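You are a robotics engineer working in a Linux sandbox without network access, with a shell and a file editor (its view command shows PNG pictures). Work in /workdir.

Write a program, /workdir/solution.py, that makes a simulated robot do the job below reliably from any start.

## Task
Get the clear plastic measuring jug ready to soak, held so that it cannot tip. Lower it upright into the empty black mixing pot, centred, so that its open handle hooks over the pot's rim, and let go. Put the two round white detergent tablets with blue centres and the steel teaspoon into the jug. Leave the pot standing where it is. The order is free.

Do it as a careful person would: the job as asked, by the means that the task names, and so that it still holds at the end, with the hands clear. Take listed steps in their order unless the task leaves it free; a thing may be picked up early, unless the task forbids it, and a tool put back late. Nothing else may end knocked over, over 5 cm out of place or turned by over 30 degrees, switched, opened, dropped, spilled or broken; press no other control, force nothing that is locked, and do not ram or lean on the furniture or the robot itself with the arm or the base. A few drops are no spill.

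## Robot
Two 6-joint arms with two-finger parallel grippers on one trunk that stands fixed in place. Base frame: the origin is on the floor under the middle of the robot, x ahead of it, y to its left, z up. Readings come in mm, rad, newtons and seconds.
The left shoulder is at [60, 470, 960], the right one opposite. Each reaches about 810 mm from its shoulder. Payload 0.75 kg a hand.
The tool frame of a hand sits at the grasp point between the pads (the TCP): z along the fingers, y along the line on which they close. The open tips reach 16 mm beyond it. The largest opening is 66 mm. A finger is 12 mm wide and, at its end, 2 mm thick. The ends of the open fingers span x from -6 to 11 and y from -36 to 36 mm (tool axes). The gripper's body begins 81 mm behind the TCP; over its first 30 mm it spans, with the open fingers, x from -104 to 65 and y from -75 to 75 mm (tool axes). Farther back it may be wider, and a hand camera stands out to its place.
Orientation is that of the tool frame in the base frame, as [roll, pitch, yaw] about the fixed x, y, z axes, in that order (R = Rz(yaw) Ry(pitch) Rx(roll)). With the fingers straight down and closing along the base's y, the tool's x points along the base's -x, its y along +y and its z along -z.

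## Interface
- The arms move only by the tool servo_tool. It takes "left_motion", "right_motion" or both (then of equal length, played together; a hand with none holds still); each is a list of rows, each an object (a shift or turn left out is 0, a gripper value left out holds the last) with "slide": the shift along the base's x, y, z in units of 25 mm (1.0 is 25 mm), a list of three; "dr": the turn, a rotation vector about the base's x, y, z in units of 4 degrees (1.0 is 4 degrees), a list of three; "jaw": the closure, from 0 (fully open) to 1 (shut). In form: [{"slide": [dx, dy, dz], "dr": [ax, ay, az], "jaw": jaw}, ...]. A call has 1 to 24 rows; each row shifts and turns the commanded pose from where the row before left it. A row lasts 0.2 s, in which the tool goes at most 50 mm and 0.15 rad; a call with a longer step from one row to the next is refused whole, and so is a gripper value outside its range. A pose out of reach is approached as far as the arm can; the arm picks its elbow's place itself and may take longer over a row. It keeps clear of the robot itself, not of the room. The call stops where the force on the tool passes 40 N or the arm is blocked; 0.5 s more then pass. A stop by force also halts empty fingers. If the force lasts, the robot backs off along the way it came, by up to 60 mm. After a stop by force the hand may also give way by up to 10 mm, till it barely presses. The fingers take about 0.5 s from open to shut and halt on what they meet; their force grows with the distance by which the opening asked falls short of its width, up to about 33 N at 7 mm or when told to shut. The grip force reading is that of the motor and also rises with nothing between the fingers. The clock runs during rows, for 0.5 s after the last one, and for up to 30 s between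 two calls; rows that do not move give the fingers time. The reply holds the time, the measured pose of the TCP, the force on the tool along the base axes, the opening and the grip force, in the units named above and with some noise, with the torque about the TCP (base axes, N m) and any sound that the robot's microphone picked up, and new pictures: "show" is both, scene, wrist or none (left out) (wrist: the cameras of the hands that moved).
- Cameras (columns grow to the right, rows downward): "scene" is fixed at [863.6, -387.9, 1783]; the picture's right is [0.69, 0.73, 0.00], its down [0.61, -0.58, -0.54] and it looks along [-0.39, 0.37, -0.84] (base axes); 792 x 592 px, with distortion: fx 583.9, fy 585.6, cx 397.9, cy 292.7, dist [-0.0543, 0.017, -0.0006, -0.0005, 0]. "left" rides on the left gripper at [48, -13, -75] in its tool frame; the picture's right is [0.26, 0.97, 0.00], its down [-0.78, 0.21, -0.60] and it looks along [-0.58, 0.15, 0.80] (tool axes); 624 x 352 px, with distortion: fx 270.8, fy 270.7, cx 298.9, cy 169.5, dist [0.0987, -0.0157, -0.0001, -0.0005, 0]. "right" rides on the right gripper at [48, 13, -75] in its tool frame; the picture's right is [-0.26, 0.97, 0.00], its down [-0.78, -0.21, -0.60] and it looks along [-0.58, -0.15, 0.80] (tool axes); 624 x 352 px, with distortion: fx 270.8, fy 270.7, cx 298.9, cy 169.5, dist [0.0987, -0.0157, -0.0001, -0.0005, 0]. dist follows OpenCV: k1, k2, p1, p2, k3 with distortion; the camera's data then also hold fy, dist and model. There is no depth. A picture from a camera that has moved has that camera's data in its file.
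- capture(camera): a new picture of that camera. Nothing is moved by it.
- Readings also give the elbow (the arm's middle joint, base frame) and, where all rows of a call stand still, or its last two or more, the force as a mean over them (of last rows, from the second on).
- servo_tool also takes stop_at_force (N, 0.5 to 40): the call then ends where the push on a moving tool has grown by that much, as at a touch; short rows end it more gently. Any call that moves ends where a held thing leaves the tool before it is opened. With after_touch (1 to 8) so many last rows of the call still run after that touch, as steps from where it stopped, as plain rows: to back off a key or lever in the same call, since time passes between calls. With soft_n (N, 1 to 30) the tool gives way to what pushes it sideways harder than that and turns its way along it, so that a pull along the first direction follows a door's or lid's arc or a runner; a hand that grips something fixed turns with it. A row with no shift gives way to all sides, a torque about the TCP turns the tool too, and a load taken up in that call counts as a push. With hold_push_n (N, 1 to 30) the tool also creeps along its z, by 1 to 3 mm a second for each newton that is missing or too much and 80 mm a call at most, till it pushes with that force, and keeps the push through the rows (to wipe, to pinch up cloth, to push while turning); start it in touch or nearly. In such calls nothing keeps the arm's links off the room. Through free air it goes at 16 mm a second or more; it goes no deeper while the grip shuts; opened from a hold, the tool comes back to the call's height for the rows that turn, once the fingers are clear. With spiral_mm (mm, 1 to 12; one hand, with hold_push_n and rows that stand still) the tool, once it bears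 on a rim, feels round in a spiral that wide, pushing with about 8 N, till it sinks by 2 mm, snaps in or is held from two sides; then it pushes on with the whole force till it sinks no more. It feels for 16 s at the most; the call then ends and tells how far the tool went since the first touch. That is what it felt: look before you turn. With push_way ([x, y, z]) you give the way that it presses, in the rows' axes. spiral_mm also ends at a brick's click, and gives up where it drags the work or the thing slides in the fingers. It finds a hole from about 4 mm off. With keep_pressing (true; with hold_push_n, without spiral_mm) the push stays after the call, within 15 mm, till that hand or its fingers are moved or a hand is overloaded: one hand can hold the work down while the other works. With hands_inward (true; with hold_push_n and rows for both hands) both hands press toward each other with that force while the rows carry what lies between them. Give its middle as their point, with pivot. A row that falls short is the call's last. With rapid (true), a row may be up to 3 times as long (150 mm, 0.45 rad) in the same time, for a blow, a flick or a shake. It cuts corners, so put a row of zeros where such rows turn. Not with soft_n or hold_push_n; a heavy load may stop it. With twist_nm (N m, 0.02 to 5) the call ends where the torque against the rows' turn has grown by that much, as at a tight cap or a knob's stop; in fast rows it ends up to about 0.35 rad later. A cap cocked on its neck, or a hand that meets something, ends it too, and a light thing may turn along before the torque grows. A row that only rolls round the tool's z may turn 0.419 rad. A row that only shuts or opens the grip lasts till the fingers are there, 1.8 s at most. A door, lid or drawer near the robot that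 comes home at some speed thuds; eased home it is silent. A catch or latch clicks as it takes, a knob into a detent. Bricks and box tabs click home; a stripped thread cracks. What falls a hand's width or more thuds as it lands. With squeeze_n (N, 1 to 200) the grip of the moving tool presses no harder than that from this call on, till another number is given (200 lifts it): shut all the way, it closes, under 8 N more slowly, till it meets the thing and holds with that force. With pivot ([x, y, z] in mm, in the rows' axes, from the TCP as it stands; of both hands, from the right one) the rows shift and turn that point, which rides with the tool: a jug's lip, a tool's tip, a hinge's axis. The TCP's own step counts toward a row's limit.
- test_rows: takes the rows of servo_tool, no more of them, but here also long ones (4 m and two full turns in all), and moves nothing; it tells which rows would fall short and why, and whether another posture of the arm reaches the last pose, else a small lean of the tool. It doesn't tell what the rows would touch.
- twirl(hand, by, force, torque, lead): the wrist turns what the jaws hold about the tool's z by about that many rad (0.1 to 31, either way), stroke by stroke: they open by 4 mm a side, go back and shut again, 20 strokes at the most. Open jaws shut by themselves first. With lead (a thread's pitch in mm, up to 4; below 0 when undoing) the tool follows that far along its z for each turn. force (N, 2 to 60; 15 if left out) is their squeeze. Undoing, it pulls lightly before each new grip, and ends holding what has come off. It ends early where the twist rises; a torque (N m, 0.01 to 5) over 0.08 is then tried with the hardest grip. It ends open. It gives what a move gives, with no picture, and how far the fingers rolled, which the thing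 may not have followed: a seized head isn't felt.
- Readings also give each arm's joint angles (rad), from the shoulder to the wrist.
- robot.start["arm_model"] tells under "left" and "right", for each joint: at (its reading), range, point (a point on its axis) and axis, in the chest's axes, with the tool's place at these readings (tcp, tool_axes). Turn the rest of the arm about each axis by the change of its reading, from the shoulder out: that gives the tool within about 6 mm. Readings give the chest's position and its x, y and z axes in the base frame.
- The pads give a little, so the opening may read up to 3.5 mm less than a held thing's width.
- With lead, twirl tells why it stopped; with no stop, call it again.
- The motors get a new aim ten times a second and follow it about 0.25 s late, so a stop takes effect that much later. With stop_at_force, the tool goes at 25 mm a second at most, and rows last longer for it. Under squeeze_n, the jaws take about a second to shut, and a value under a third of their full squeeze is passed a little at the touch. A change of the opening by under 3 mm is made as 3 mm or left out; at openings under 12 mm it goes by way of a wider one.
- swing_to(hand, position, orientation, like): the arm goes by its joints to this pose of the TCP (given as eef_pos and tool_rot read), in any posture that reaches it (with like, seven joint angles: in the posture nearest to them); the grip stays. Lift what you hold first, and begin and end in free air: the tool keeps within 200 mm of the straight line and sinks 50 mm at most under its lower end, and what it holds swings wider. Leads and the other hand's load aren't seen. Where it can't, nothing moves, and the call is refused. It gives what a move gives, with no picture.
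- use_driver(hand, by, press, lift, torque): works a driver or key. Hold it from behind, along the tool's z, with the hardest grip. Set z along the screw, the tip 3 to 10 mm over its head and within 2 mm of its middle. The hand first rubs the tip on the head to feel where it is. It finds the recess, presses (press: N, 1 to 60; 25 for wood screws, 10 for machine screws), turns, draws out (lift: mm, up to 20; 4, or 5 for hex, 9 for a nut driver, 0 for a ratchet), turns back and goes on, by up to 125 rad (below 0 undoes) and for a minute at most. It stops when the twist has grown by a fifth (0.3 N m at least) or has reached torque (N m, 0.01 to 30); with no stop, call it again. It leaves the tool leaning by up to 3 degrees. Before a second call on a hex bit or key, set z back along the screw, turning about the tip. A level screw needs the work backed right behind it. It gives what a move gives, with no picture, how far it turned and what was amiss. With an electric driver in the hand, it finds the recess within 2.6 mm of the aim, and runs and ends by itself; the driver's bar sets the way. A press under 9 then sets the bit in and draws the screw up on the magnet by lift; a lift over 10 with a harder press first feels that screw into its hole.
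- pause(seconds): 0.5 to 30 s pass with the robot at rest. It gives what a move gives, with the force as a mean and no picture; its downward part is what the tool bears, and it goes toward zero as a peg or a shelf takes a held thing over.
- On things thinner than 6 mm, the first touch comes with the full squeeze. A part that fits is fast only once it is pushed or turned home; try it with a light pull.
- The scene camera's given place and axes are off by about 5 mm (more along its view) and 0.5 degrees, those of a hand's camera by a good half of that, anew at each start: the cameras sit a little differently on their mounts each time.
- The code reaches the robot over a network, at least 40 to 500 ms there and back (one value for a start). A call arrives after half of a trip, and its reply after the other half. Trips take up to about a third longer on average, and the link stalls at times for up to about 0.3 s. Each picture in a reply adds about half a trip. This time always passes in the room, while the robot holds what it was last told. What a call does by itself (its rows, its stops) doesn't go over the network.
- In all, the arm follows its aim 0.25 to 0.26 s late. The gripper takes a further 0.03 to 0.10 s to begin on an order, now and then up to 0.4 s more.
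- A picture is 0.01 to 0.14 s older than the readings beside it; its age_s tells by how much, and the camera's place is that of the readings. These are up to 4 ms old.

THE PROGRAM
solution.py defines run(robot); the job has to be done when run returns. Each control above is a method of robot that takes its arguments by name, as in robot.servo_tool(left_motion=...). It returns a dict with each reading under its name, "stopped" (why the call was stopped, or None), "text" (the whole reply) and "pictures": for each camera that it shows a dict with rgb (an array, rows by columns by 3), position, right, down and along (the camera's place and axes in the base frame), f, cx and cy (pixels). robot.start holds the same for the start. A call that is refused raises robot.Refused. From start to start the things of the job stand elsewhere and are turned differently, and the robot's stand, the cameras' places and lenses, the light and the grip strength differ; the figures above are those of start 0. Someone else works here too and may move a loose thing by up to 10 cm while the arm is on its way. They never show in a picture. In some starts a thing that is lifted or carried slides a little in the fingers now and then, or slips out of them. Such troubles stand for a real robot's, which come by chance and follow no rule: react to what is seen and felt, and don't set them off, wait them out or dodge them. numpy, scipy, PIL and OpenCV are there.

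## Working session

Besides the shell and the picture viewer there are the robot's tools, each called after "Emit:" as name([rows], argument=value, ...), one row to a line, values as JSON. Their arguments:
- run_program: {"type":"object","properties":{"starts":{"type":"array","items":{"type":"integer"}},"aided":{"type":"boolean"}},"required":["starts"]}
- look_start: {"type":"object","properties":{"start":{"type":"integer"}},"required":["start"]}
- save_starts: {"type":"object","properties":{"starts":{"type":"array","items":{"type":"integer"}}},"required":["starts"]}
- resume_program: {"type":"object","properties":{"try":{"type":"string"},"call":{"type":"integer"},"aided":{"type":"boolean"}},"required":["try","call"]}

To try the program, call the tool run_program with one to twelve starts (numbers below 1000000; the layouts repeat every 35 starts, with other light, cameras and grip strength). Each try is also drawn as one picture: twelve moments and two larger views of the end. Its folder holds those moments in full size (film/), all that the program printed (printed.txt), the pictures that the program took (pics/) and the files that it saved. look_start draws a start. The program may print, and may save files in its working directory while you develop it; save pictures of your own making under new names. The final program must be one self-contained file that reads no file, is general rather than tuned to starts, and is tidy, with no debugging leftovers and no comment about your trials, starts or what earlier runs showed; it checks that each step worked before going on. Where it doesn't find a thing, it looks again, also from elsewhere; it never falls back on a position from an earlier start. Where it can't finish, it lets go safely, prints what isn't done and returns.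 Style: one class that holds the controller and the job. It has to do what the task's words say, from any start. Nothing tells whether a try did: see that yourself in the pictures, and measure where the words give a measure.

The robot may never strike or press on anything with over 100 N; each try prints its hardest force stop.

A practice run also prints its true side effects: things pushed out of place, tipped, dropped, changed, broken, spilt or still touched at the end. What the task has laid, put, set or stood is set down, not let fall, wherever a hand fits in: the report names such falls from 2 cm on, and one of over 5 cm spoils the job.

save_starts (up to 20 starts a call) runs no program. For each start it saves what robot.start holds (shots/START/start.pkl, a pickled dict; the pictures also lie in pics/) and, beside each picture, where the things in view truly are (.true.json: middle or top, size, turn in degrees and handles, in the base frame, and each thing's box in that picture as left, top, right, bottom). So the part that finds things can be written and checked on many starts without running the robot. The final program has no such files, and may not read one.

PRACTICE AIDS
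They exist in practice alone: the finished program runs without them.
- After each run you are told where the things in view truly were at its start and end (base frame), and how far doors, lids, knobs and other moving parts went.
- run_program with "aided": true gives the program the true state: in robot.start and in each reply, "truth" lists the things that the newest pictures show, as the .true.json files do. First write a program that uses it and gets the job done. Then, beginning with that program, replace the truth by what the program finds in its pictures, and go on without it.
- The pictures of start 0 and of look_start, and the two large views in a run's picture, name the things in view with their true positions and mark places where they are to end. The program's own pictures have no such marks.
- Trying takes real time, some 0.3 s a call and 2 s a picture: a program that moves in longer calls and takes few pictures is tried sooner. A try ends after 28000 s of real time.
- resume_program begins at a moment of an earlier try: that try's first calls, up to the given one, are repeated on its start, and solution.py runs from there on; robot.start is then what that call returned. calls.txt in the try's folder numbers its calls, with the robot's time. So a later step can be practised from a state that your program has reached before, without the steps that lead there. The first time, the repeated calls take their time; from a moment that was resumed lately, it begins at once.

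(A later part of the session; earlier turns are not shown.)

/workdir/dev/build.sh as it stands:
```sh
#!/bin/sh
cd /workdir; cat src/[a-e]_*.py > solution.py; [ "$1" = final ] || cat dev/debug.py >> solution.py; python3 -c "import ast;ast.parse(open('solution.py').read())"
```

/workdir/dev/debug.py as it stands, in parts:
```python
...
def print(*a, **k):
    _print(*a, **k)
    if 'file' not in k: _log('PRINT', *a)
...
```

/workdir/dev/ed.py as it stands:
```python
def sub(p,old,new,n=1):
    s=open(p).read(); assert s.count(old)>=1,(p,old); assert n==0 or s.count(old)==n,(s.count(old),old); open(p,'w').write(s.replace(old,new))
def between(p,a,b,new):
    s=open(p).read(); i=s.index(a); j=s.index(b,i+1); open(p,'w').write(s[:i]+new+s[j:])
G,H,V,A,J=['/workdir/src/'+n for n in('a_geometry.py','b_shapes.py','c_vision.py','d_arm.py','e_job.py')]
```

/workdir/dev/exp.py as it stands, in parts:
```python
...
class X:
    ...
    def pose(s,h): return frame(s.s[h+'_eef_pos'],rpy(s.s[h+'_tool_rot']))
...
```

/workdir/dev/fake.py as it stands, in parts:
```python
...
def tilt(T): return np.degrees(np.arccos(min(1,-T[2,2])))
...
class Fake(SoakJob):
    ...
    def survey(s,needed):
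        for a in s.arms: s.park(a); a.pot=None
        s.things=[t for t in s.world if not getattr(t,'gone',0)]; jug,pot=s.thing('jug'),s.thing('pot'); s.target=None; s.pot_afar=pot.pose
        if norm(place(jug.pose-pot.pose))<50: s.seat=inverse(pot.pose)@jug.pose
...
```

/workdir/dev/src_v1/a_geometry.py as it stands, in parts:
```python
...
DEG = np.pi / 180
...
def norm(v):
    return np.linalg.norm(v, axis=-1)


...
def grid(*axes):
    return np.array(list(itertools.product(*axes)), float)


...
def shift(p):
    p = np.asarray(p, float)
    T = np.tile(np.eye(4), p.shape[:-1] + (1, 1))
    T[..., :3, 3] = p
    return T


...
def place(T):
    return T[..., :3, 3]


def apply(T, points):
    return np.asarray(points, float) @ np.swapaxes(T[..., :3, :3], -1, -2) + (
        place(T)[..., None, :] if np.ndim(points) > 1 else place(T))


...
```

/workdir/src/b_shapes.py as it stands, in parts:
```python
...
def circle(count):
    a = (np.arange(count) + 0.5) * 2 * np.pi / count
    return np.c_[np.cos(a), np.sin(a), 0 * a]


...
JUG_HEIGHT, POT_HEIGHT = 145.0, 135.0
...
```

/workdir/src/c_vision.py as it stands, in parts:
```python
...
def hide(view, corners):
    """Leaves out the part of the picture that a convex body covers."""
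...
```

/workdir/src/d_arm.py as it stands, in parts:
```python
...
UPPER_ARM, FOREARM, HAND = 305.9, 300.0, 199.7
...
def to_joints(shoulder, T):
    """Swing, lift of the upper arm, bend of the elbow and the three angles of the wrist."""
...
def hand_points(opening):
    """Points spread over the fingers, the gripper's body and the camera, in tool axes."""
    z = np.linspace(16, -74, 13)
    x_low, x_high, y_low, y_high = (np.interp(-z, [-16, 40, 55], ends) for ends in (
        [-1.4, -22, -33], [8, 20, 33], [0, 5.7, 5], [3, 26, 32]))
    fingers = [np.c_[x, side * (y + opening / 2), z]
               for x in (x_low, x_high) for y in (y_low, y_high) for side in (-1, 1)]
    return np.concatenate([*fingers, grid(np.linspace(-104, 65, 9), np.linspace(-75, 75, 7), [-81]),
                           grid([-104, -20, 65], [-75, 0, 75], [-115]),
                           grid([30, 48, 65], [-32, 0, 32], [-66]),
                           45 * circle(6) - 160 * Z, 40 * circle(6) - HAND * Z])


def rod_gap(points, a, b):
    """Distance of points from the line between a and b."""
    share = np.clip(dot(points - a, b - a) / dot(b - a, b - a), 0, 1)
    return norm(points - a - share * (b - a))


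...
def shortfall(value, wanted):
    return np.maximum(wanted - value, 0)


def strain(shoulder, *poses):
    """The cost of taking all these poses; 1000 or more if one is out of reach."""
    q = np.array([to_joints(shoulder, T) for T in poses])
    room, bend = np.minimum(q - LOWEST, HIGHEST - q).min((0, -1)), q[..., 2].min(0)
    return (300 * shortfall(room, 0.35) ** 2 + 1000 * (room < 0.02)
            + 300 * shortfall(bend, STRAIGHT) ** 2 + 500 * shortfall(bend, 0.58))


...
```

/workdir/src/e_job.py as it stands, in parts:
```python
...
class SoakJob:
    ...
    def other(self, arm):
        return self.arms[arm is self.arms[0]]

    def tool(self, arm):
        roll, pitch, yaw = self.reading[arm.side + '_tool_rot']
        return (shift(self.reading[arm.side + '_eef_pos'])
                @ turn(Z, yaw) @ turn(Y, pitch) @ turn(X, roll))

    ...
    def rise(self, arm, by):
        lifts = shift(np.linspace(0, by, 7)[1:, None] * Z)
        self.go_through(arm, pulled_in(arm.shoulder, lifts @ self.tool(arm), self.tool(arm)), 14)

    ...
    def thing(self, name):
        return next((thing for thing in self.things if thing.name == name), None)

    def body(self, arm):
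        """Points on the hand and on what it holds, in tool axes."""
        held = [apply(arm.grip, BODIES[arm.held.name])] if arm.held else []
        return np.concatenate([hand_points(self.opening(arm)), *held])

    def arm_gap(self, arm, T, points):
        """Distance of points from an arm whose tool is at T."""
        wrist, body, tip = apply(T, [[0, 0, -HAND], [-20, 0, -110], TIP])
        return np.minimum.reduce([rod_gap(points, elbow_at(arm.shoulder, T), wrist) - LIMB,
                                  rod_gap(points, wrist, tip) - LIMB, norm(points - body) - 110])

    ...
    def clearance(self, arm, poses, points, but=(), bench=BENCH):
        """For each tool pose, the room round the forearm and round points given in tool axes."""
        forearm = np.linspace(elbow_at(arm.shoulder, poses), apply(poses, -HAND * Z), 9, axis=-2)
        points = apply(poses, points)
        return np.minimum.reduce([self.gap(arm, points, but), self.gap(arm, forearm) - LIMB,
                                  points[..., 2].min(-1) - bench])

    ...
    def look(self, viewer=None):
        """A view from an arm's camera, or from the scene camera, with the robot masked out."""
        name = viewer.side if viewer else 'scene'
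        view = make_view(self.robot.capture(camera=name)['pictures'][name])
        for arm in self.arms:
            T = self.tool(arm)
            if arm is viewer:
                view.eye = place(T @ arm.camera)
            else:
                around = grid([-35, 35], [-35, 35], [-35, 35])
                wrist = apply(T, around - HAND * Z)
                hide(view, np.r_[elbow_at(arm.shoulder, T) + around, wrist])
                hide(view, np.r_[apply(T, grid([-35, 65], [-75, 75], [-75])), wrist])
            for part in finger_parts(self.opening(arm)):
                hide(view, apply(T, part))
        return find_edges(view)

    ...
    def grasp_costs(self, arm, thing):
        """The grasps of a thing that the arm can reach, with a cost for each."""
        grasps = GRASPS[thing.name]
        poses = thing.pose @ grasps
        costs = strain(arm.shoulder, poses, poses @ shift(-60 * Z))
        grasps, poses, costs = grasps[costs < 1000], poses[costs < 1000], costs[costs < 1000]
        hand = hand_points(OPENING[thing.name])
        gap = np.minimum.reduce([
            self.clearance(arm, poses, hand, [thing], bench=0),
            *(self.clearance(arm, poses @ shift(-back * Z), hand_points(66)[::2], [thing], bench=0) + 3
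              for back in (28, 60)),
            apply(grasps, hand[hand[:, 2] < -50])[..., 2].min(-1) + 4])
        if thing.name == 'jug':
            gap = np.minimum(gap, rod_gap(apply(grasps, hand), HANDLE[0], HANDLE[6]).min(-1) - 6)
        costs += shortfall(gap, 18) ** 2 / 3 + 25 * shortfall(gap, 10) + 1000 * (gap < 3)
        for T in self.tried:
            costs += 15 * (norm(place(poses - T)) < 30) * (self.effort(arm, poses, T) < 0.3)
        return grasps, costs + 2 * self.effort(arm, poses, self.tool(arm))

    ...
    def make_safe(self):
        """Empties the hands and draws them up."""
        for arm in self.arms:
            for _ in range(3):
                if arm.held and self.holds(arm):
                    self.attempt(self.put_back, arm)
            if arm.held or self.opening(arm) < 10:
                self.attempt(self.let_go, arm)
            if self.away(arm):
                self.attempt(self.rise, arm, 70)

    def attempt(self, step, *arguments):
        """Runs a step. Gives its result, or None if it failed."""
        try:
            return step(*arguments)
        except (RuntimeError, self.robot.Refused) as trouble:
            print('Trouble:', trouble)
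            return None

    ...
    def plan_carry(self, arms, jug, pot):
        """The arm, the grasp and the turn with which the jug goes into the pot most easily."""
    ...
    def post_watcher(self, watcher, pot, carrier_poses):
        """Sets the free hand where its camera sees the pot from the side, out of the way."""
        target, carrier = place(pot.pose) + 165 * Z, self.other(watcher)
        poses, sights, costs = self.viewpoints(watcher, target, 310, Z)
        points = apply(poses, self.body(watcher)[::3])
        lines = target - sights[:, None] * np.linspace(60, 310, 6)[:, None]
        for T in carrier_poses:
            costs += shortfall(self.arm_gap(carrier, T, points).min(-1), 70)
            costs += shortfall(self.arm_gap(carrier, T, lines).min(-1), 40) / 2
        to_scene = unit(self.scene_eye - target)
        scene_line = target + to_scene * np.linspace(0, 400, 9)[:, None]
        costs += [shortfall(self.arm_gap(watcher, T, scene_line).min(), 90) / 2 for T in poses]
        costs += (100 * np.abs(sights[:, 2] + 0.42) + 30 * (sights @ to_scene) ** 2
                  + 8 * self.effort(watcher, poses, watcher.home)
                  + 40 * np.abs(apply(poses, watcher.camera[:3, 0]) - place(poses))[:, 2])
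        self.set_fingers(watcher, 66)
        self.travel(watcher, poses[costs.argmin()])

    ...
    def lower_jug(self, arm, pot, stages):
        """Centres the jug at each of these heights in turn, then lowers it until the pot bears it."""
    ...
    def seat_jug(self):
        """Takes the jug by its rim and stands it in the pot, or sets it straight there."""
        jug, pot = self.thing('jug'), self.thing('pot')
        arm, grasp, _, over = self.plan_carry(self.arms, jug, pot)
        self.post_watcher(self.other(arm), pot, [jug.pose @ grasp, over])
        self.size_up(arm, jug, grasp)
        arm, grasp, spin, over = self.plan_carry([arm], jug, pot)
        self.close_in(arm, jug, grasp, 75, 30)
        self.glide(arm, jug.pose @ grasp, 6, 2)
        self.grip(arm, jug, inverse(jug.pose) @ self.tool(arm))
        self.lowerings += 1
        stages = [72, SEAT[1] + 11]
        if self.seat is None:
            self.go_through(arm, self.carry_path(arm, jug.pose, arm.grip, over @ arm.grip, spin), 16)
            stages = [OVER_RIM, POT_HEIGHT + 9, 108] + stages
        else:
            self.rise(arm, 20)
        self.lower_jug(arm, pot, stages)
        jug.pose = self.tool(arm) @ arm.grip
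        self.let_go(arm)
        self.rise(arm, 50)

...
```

View /tmp/t.png

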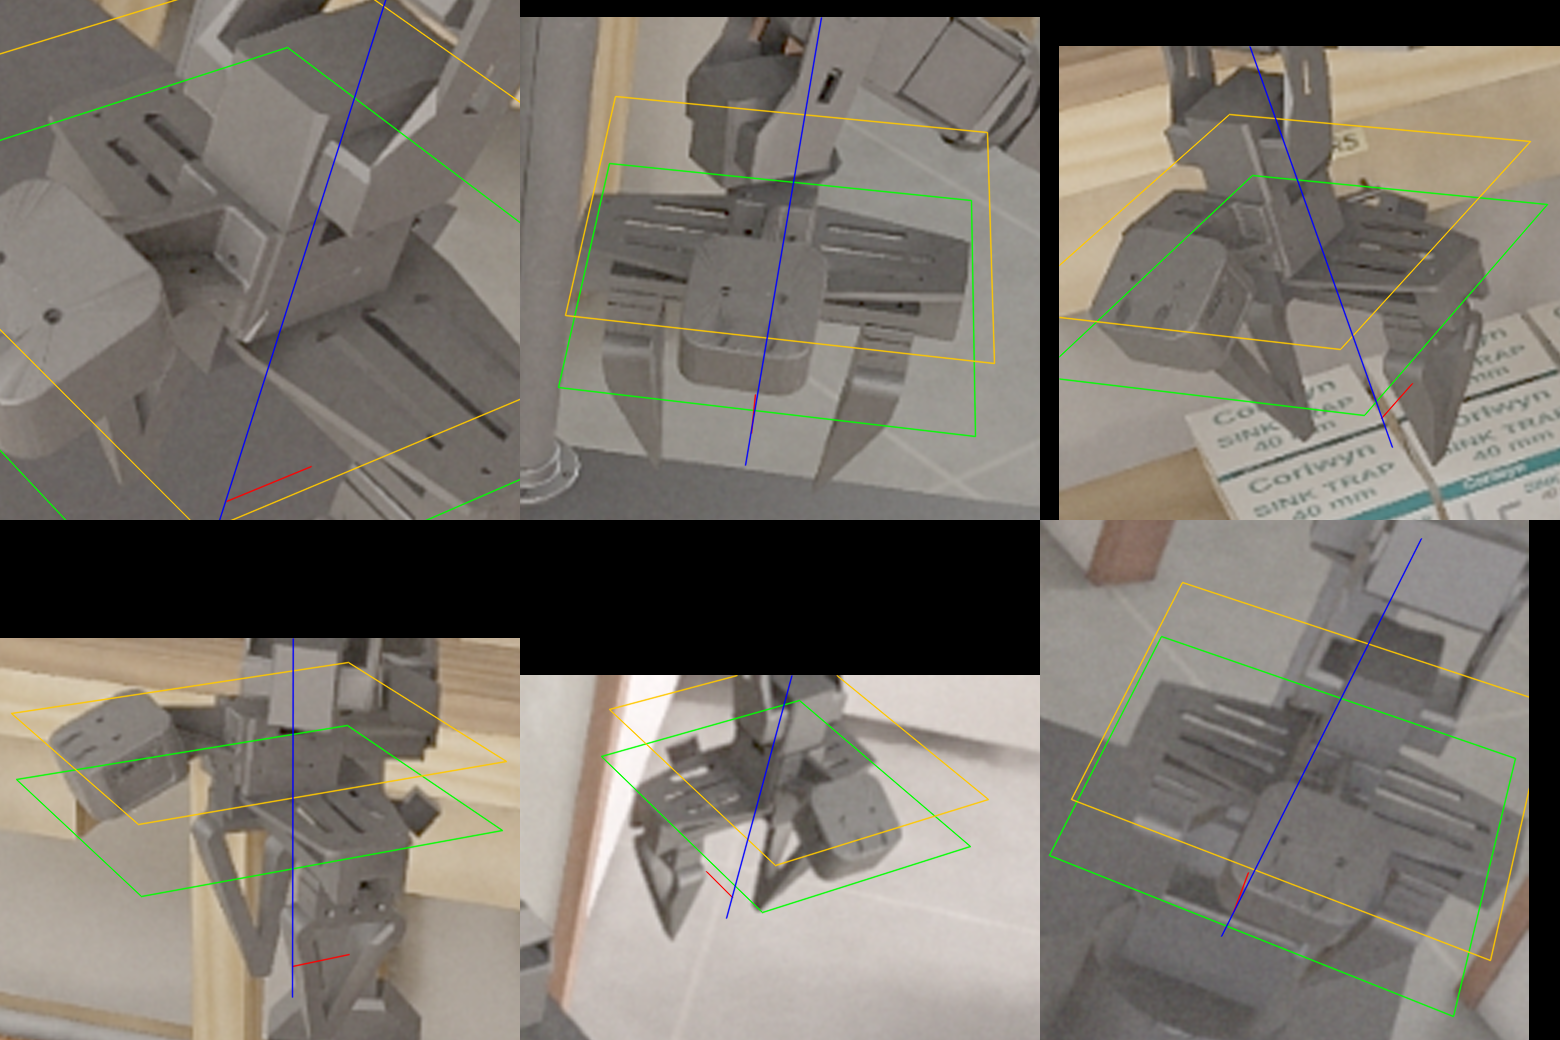

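```bash
cd /workdir; python3 - <<'E'
exec(open('/workdir/dev/ed.py').read())
between(A,"    return np.concatenate([*fingers, grid(","\n\ndef rod_gap",'''    return np.concatenate([*fingers, RAIL, HOUSING, grid([45, 65], [-32, 0, 32], [-66, -95]),
                           *(44 * circle(8) - back * Z for back in (130, 165, HAND))])
''')
sub(A,"""in tool axes


def attitude""","""in tool axes
RAIL = grid([-38, 0, 38], range(-75, 76, 25), [-81, -105])      # the two bars of the gripper's body
HOUSING = grid([-104, -82, -60], [-28, 0, 28], [-81, -120])


def attitude""")
sub(J,"""                hide(view, np.r_[apply(T, grid([-35, 65], [-75, 75], [-75])), wrist])
""","""                hide(view, np.r_[apply(T, grid([-35, 55], [-75, 75], [-75])), wrist])
                hide(view, apply(T, HOUSING))
""")
sub(J,"hand_points(66)[::2], [thing], bench=0) + 3","hand_points(66), [thing], bench=0) + 2")
sub(J,"for back in (28, 60)),","for back in (25, 45, 70)),")
E
export OMP_NUM_THREADS=1; (python3 dev/fake.py 0 18 > /tmp/f1.txt &  python3 dev/fake.py 18 35 > /tmp/f2.txt; wait); cat /tmp/f1.txt /tmp/f2.txt | sed 's/go_through\///g' | grep '!\|Trouble\|jug r'
```

```text
 1 | jug l t48 | tab r t12 low110 | tab r t24 low109 | spo r t40 c21 low50  !body-bench 11 glide/spoon 
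 5 | jug r t45 | tab r t3 low105 | tab r t33 low99 | spo r t45 c39 low56  !things 2 glide/jug !bend 47 seat_jug/jug 
 7 | jug l t51 | tab r t18 low116 | tab r t45 low114 | spo r t40 c0 low61  !body-bench 8 glide/spoon 
 8 | jug l t51 | tab r t6 low111 | tab r t45 low113 | spo r t47 c45 low71  !body-bench 11 glide/spoon 
11 | jug r t45 | tab r t21 low100 | tab r t33 low99 | spo r t39 c18 low50  !things 2 glide/jug !bend 35 seat_jug/jug 
12 | jug l t24 | tab l t51 low92 | tab l t51 low92 | spo r t40 c21 low146  !bend 49 travel/put_in_jug/spoon !body-bench 10 glide/tablet 
16 | jug l t36 | tab r t9 low114 | tab r t48 low118 | spo r t39 c27 low72  !things 11 glide/tablet 
22 | jug l t57 | tab r t33 low119 | tab r t33 low104 | spo r t44 c21 low67  !things 9 glide/tablet !bend 33 travel/put_in_jug/tablet 
30 | jug l t39 | tab r t6 low120 | tab r t42 low131 | spo r t46 c42 low78  !bend 60 travel/put_in_jug/spoon 
32 | jug r t48 | tab r t12 low104 | tab r t33 low101 | spo r t35 c3 low53  !things 8 travel/close_in/jug !bend 54 seat_jug/jug 
```

```bash
cd /workdir; export OMP_NUM_THREADS=1; cat > dev/t5.py <<'E'
import sys; A=sys.argv[1:]; sys.argv=['x']; __name__='x'
exec(open('/workdir/dev/fake.py').read())
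for i in A:
    j=Fake(int(i)); j.survey({}); jug,pot=j.thing('jug'),j.thing('pot'); print(i,place(jug.pose),place(pot.pose))
    for arm in j.arms:
        try: _,g,spin,over=j.plan_carry([arm],jug,pot)
        except RuntimeError: print(arm.side,'none'); continue
        T=jug.pose@g; b=lambda T: to_joints(arm.shoulder,T)[2]
        gs,cs=j.grasp_costs(arm,jug)
        print('  ',arm.side,'tilt %.0f spin %.0f'%(tilt(g),spin/DEG),'bend grasp %.2f over %.2f over+20 %.2f'%(b(T),b(over),b(shift(20*Z)@over)),'gaps',[round(j.clearance(arm,T@shift(-k*Z),hand_points(40 if k==0 else 66),[jug],bench=0)) for k in (0,25,45,70)],'graspcost %.0f'%cs[norm(place(gs-g)).argmin()],'strain over %.0f'%strain(arm.shoulder,over,shift(-135*Z)@over), to_joints(arm.shoulder,over).round(2))
E
python3 dev/t5.py 5 11 32 22 27
```

```text
5 [515.2  74.1 860. ] [ 416. -116.  860.]
   left tilt 57 spin 0 bend grasp 1.39 over 0.36 over+20 0.00 gaps [79, 97, 115, 138] graspcost 5 strain over 203 [-1.   0.8  0.4 -0.3  1.  -2.7]
   right tilt 54 spin 0 bend grasp 0.66 over 1.39 over+20 1.32 gaps [11, 9, 14, 23] graspcost 32 strain over 0 [ 0.9  0.1  1.4 -0.7  0.9 -2.1]
11 [504.8  97.7 860. ] [ 424. -128.  860.]
left none
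   right tilt 54 spin -20 bend grasp 0.65 over 1.39 over+20 1.31 gaps [11, 11, 11, 12] graspcost 32 strain over 0 [ 0.9  0.1  1.4 -0.8  1.  -2.1]
32 [472.3 111.9 860. ] [416. -98. 860.]
   left tilt 57 spin 10 bend grasp 1.57 over 0.55 over+20 0.39 gaps [106, 130, 149, 174] graspcost 4 strain over 49 [-1.   0.7  0.6 -0.4  0.9 -2.6]
   right tilt 54 spin -10 bend grasp 0.65 over 1.32 over+20 1.25 gaps [15, 20, 30, 41] graspcost 20 strain over 0 [ 1.   0.2  1.3 -0.8  1.  -2. ]
22 [530.9 156.5 860. ] [458. -64. 860.]
   left tilt 57 spin 30 bend grasp 1.17 over 0.59 over+20 0.45 gaps [106, 130, 149, 174] graspcost 4 strain over 24 [-0.9  0.7  0.6 -0.5  0.9 -2.5]
right none
27 [600.   56.6 860. ] [377. -86. 860.]
   left tilt 57 spin -30 bend grasp 0.97 over 0.77 over+20 0.67 gaps [97, 91, 89, 89] graspcost 5 strain over 2 [-1.1  0.6  0.8  0.6  0.9  2.3]
   right tilt 57 spin -10 bend grasp 0.34 over 1.46 over+20 1.39 gaps [31, 10, 6, 5] graspcost 355 strain over 1 [ 1.   0.1  1.5 -0.8  0.9 -2.1]
```

```bash
cd /workdir; python3 - <<'E'
exec(open('/workdir/dev/ed.py').read())
sub(J,"""        arm, grasp, _, over = self.plan_carry(self.arms, jug, pot)
        self.post_watcher(self.other(arm), pot, [jug.pose @ grasp, over])
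""","""        arm, grasp, _, _ = self.plan_carry(self.arms, jug, pot)
""")
sub(J,"""            self.rise(arm, 20)
        self.lower_jug(arm, pot, stages)
""","""            self.rise(arm, 20)
        jug.pose = self.tool(arm) @ arm.grip
        self.post_watcher(self.other(arm), pot, [over, shift(-POT_HEIGHT * Z) @ over])
        self.lower_jug(arm, pot, stages)
""")
sub(J,'''        """Empties the hands and draws them up."""
        for arm in self.arms:
''','''        """Empties the hands and draws them back."""
        for arm in sorted(self.arms, key=lambda arm: arm.held is not None):
''')
sub(J,"""                self.attempt(self.rise, arm, 70)
""","""                self.attempt(self.rise, arm, 70)
                self.attempt(self.park, arm)
""")
sub(J,"costs += shortfall(self.arm_gap(carrier, T, points).min(-1), 70)\n","costs += shortfall(self.arm_gap(carrier, T, points).min(-1), 70) ** 2 / 20\n")
E
export OMP_NUM_THREADS=1; (python3 dev/fake.py 0 18 > /tmp/f1.txt &  python3 dev/fake.py 18 35 > /tmp/f2.txt; wait); cat /tmp/f1.txt /tmp/f2.txt | sed 's/go_through\///g' | grep '!\|Trouble\|jug r'; dev/build.sh
```

```text
 1 | jug l t48 | tab r t12 low110 | tab r t24 low109 | spo r t40 c21 low50  !body-bench 11 glide/spoon 
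 5 | jug r t54 | tab r t3 low105 | tab r t33 low99 | spo r t45 c39 low56  !things 7 seat_jug/jug !bend 61 travel/put_in_jug/spoon 
 7 | jug l t51 | tab r t18 low116 | tab r t45 low114 | spo r t40 c0 low61  !body-bench 8 glide/spoon 
 8 | jug l t51 | tab r t6 low111 | tab r t45 low113 | spo r t47 c45 low71  !body-bench 11 glide/spoon 
11 | jug r t54 | tab r t21 low100 | tab r t33 low99 | spo r t39 c18 low50  !things 10 glide/jug 
12 | jug l t24 | tab l t51 low92 | tab l t51 low92 | spo r t40 c21 low146  !bend 49 travel/put_in_jug/spoon !body-bench 10 glide/tablet 
16 | jug l t36 | tab r t9 low114 | tab r t48 low118 | spo r t39 c27 low72  !things 11 glide/tablet 
22 | jug l t57 | tab r t33 low119 | tab r t33 low104 | spo r t44 c21 low67  !things 9 glide/tablet !bend 33 travel/put_in_jug/tablet 
30 | jug l t39 | tab r t6 low120 | tab r t42 low131 | spo r t46 c42 low78  !bend 60 travel/put_in_jug/spoon 
32 | jug r t54 | tab r t12 low104 | tab r t33 low101 | spo r t35 c3 low53  
```

Emit:
run_program(starts=[19,8,11,22,33,30], aided=true)

```text
start 19: the program ran to its end; ended at 331 s after 196 calls; force stops 0; side effects: none; picture: runs/018_start19/film.png
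truly, at the start (base frame, mm): measuring jug middle [566.0, 136.0, 932.0], turned -61.0 degrees; mixing pot middle [426.0, -36.0, 927.0], turned -132.0 degrees; detergent tablet middle [643.0, -92.0, 868.0], turned 45.0 degrees; detergent tablet middle [549.0, -85.0, 868.0], turned -150.0 degrees; teaspoon middle [626.0, -246.0, 867.0], turned -68.0 degrees
truly, at the end (base frame, mm): measuring jug middle [419.0, -74.0, 952.0], turned -96.0 degrees; mixing pot middle [418.0, -56.0, 927.0], turned -124.0 degrees; detergent tablet middle [389.0, -72.0, 901.0], turned -70.0 degrees; teaspoon middle [418.0, -52.0, 931.0], turned 79.0 degrees
truly, parts that move: front right carcass screw slides from -1 (shut) to 23 (open) mm: 0 at the start, 0 to 0 on the way, 0 at the end; back right carcass screw slides from -1 (shut) to 23 (open) mm: 0 at the start, 0 to 0 on the way, 0 at the end; vice jaw slides from -2 (shut) to 55 (open) mm: -2 at the start, -2 to -2 on the way, -2 at the end; vice handle turns from 0 (shut) to 4900 (open) degrees: 0 at the start, 0 to 0 on the way, 0 at the end; sealant gun rod slides from -1 (shut) to 70 (open) mm: -0 at the start, -0 to -0 on the way, -0 at the end
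Done: the jug stands in the pot, with both tablets and the teaspoon in it.

start 8: the program ran to its end; ended at 262 s after 145 calls; force stops 0; side effects: none; picture: runs/018_start8/film.png
truly, at the start (base frame, mm): measuring jug middle [508.0, 189.0, 932.0], turned 94.0 degrees; mixing pot middle [408.0, -42.0, 927.0], turned -127.0 degrees; detergent tablet middle [643.0, -92.0, 868.0], turned 45.0 degrees; detergent tablet middle [547.0, -233.0, 868.0], turned 0.0 degrees; teaspoon middle [719.0, -204.0, 867.0], turned 117.0 degrees
truly, at the end (base frame, mm): measuring jug middle [412.0, -25.0, 952.0], turned 80.0 degrees; mixing pot middle [410.0, -41.0, 927.0], turned -127.0 degrees; teaspoon middle [409.0, -37.0, 933.0], turned 81.0 degrees
truly, parts that move: front right carcass screw slides from -1 (shut) to 23 (open) mm: 0 at the start, 0 to 0 on the way, 0 at the end; vice jaw slides from -2 (shut) to 55 (open) mm: -2 at the start, -2 to -2 on the way, -2 at the end; vice handle turns from 0 (shut) to 4900 (open) degrees: 0 at the start, 0 to 0 on the way, 0 at the end; back right carcass screw slides from -1 (shut) to 23 (open) mm: 0 at the start, 0 to 0 on the way, 0 at the end; sealant gun rod slides from -1 (shut) to 70 (open) mm: -0 at the start, -0 to -0 on the way, -0 at the end
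Done: the jug stands in the pot, with both tablets and the teaspoon in it.

start 11: the program ran to its end; ended at 357 s after 202 calls; force stops 0; side effects: none; picture: runs/018_start11/film.png
truly, at the start (base frame, mm): measuring jug middle [492.0, 92.0, 932.0], turned -156.0 degrees; mixing pot middle [424.0, -128.0, 927.0], turned 132.0 degrees; detergent tablet middle [643.0, -163.0, 868.0], turned 45.0 degrees; detergent tablet middle [489.0, -235.0, 868.0], turned 117.0 degrees; teaspoon middle [698.0, -238.0, 867.0], turned 71.0 degrees
truly, at the end (base frame, mm): measuring jug middle [403.0, -126.0, 953.0], turned -176.0 degrees; mixing pot middle [422.0, -126.0, 927.0], turned 133.0 degrees; teaspoon middle [414.0, -101.0, 949.0], turned -91.0 degrees
truly, parts that move: front right carcass screw slides from -1 (shut) to 23 (open) mm: 0 at the start, 0 to 0 on the way, 0 at the end; back right carcass screw slides from -1 (shut) to 23 (open) mm: 0 at the start, 0 to 0 on the way, 0 at the end; vice jaw slides from -2 (shut) to 55 (open) mm: -2 at the start, -2 to -2 on the way, -2 at the end; vice handle turns from 0 (shut) to 4900 (open) degrees: 0 at the start, 0 to 0 on the way, 0 at the end; sealant gun rod slides from -1 (shut) to 70 (open) mm: -0 at the start, -0 to -0 on the way, -0 at the end; sealant gun trigger slides from 0 (shut) to 20 (open) mm: -0 at the start, -0 to -0 on the way, -0 at the end
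Trouble: the tablet is not where it was
Trouble: stopped in row 11 (right hand): the held thing left the tool; the commanded pose is now the measured one
Trouble: the spoon is not where it was
Not done: 1 tablet(s) not put into the jug

start 22: the program ran to its end; ended at 278 s after 150 calls; force stops 0; side effects: none; picture: runs/018_start22/film.png
truly, at the start (base frame, mm): measuring jug middle [518.0, 151.0, 932.0], turned -157.0 degrees; mixing pot middle [458.0, -64.0, 927.0], turned -130.0 degrees; detergent tablet middle [643.0, -163.0, 868.0], turned 45.0 degrees; detergent tablet middle [593.0, -114.0, 868.0], turned 36.0 degrees; teaspoon middle [727.0, -272.0, 867.0], turned -31.0 degrees
truly, at the end (base frame, mm): measuring jug middle [445.0, -78.0, 952.0], turned -132.0 degrees; mixing pot middle [457.0, -66.0, 927.0], turned -131.0 degrees; teaspoon middle [456.0, -39.0, 940.0], turned -162.0 degrees
truly, parts that move: front right carcass screw slides from -1 (shut) to 23 (open) mm: 0 at the start, 0 to 0 on the way, 0 at the end; back right carcass screw slides from -1 (shut) to 23 (open) mm: 0 at the start, 0 to 0 on the way, 0 at the end; vice jaw slides from -2 (shut) to 55 (open) mm: -2 at the start, -2 to -2 on the way, -2 at the end; sealant gun rod slides from -1 (shut) to 70 (open) mm: -0 at the start, -0 to -0 on the way, -0 at the end; vice handle turns from 0 (shut) to 4900 (open) degrees: 0 at the start, 0 to 0 on the way, 0 at the end; sealant gun trigger slides from 0 (shut) to 20 (open) mm: -0 at the start, -0 to -0 on the way, -0 at the end
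Trouble: the tablet is not where it was
Done: the jug stands in the pot, with both tablets and the teaspoon in it.

start 33: the program ran to its end; ended at 291 s after 169 calls; force stops 0; side effects: none; picture: runs/018_start33/film.png
truly, at the start (base frame, mm): measuring jug middle [530.0, 231.0, 932.0], turned -38.0 degrees; mixing pot middle [451.0, 1.0, 927.0], turned 142.0 degrees; detergent tablet middle [643.0, -92.0, 868.0], turned 45.0 degrees; detergent tablet middle [551.0, -73.0, 868.0], turned 78.0 degrees; teaspoon middle [557.0, -191.0, 867.0], turned -124.0 degrees
truly, at the end (base frame, mm): measuring jug middle [449.0, -19.0, 960.0], turned -98.0 degrees; mixing pot middle [452.0, -1.0, 927.0], turned 142.0 degrees; detergent tablet middle [481.0, -20.0, 911.0], turned 72.0 degrees; detergent tablet middle [444.0, 11.0, 901.0], turned -38.0 degrees; teaspoon middle [446.0, 6.0, 945.0], turned 40.0 degrees
truly, parts that move: front right carcass screw slides from -1 (shut) to 23 (open) mm: 0 at the start, 0 to 0 on the way, 0 at the end; vice jaw slides from -2 (shut) to 55 (open) mm: -2 at the start, -2 to -2 on the way, -2 at the end; vice handle turns from 0 (shut) to 4900 (open) degrees: 0 at the start, 0 to 0 on the way, 0 at the end; back right carcass screw slides from -1 (shut) to 23 (open) mm: 0 at the start, 0 to 0 on the way, 0 at the end; sealant gun rod slides from -1 (shut) to 70 (open) mm: -0 at the start, -0 to -0 on the way, -0 at the end
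Trouble: the spoon is not where it was
Trouble: the spoon is not where it was
Done: the jug stands in the pot, with both tablets and the teaspoon in it.

start 30: the program ran to its end; ended at 257 s after 139 calls; force stops 0; side effects: none; picture: runs/018_start30/film.png
truly, at the start (base frame, mm): measuring jug middle [556.0, 210.0, 932.0], turned 72.0 degrees; mixing pot middle [416.0, 33.0, 927.0], turned 108.0 degrees; detergent tablet middle [643.0, -92.0, 868.0], turned 45.0 degrees; detergent tablet middle [532.0, -190.0, 868.0], turned 71.0 degrees; teaspoon middle [723.0, -202.0, 867.0], turned 128.0 degrees
truly, at the end (base frame, mm): measuring jug middle [425.0, 54.0, 961.0], turned 73.0 degrees; mixing pot middle [419.0, 38.0, 927.0], turned 107.0 degrees; detergent tablet middle [443.0, 48.0, 901.0], turned -47.0 degrees; detergent tablet middle [408.0, 19.0, 901.0], turned -133.0 degrees; teaspoon middle [421.0, 42.0, 944.0], turned 107.0 degrees
truly, parts that move: vice jaw slides from -2 (shut) to 55 (open) mm: -2 at the start, -2 to -2 on the way, -2 at the end; vice handle turns from 0 (shut) to 4900 (open) degrees: 0 at the start, 0 to 0 on the way, 0 at the end; back right carcass screw slides from -1 (shut) to 23 (open) mm: 0 at the start, 0 to 0 on the way, 0 at the end; front right carcass screw slides from -1 (shut) to 23 (open) mm: 0 at the start, 0 to 0 on the way, 0 at the end; sealant gun rod slides from -1 (shut) to 70 (open) mm: -0 at the start, -0 to -0 on the way, -0 at the end
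Done: the jug stands in the pot, with both tablets and the teaspoon in it.
```

```bash
cd /workdir; ls; ls runs | tail -20; wc -l src/*
```

```text
dev
pics
runs
shots
solution.py
src
start0
014_start0
014_start1
014_start2
014_start5
015_start0
015_start1
015_start2
016_start12
016_start19
016_start5
016_start8
017_start12
017_start19
017_start8
018_start11
018_start19
018_start22
018_start30
018_start33
018_start8
   83 src/a_geometry.py
   96 src/b_shapes.py
  265 src/c_vision.py
  152 src/d_arm.py
  723 src/e_job.py
 1319 total
```

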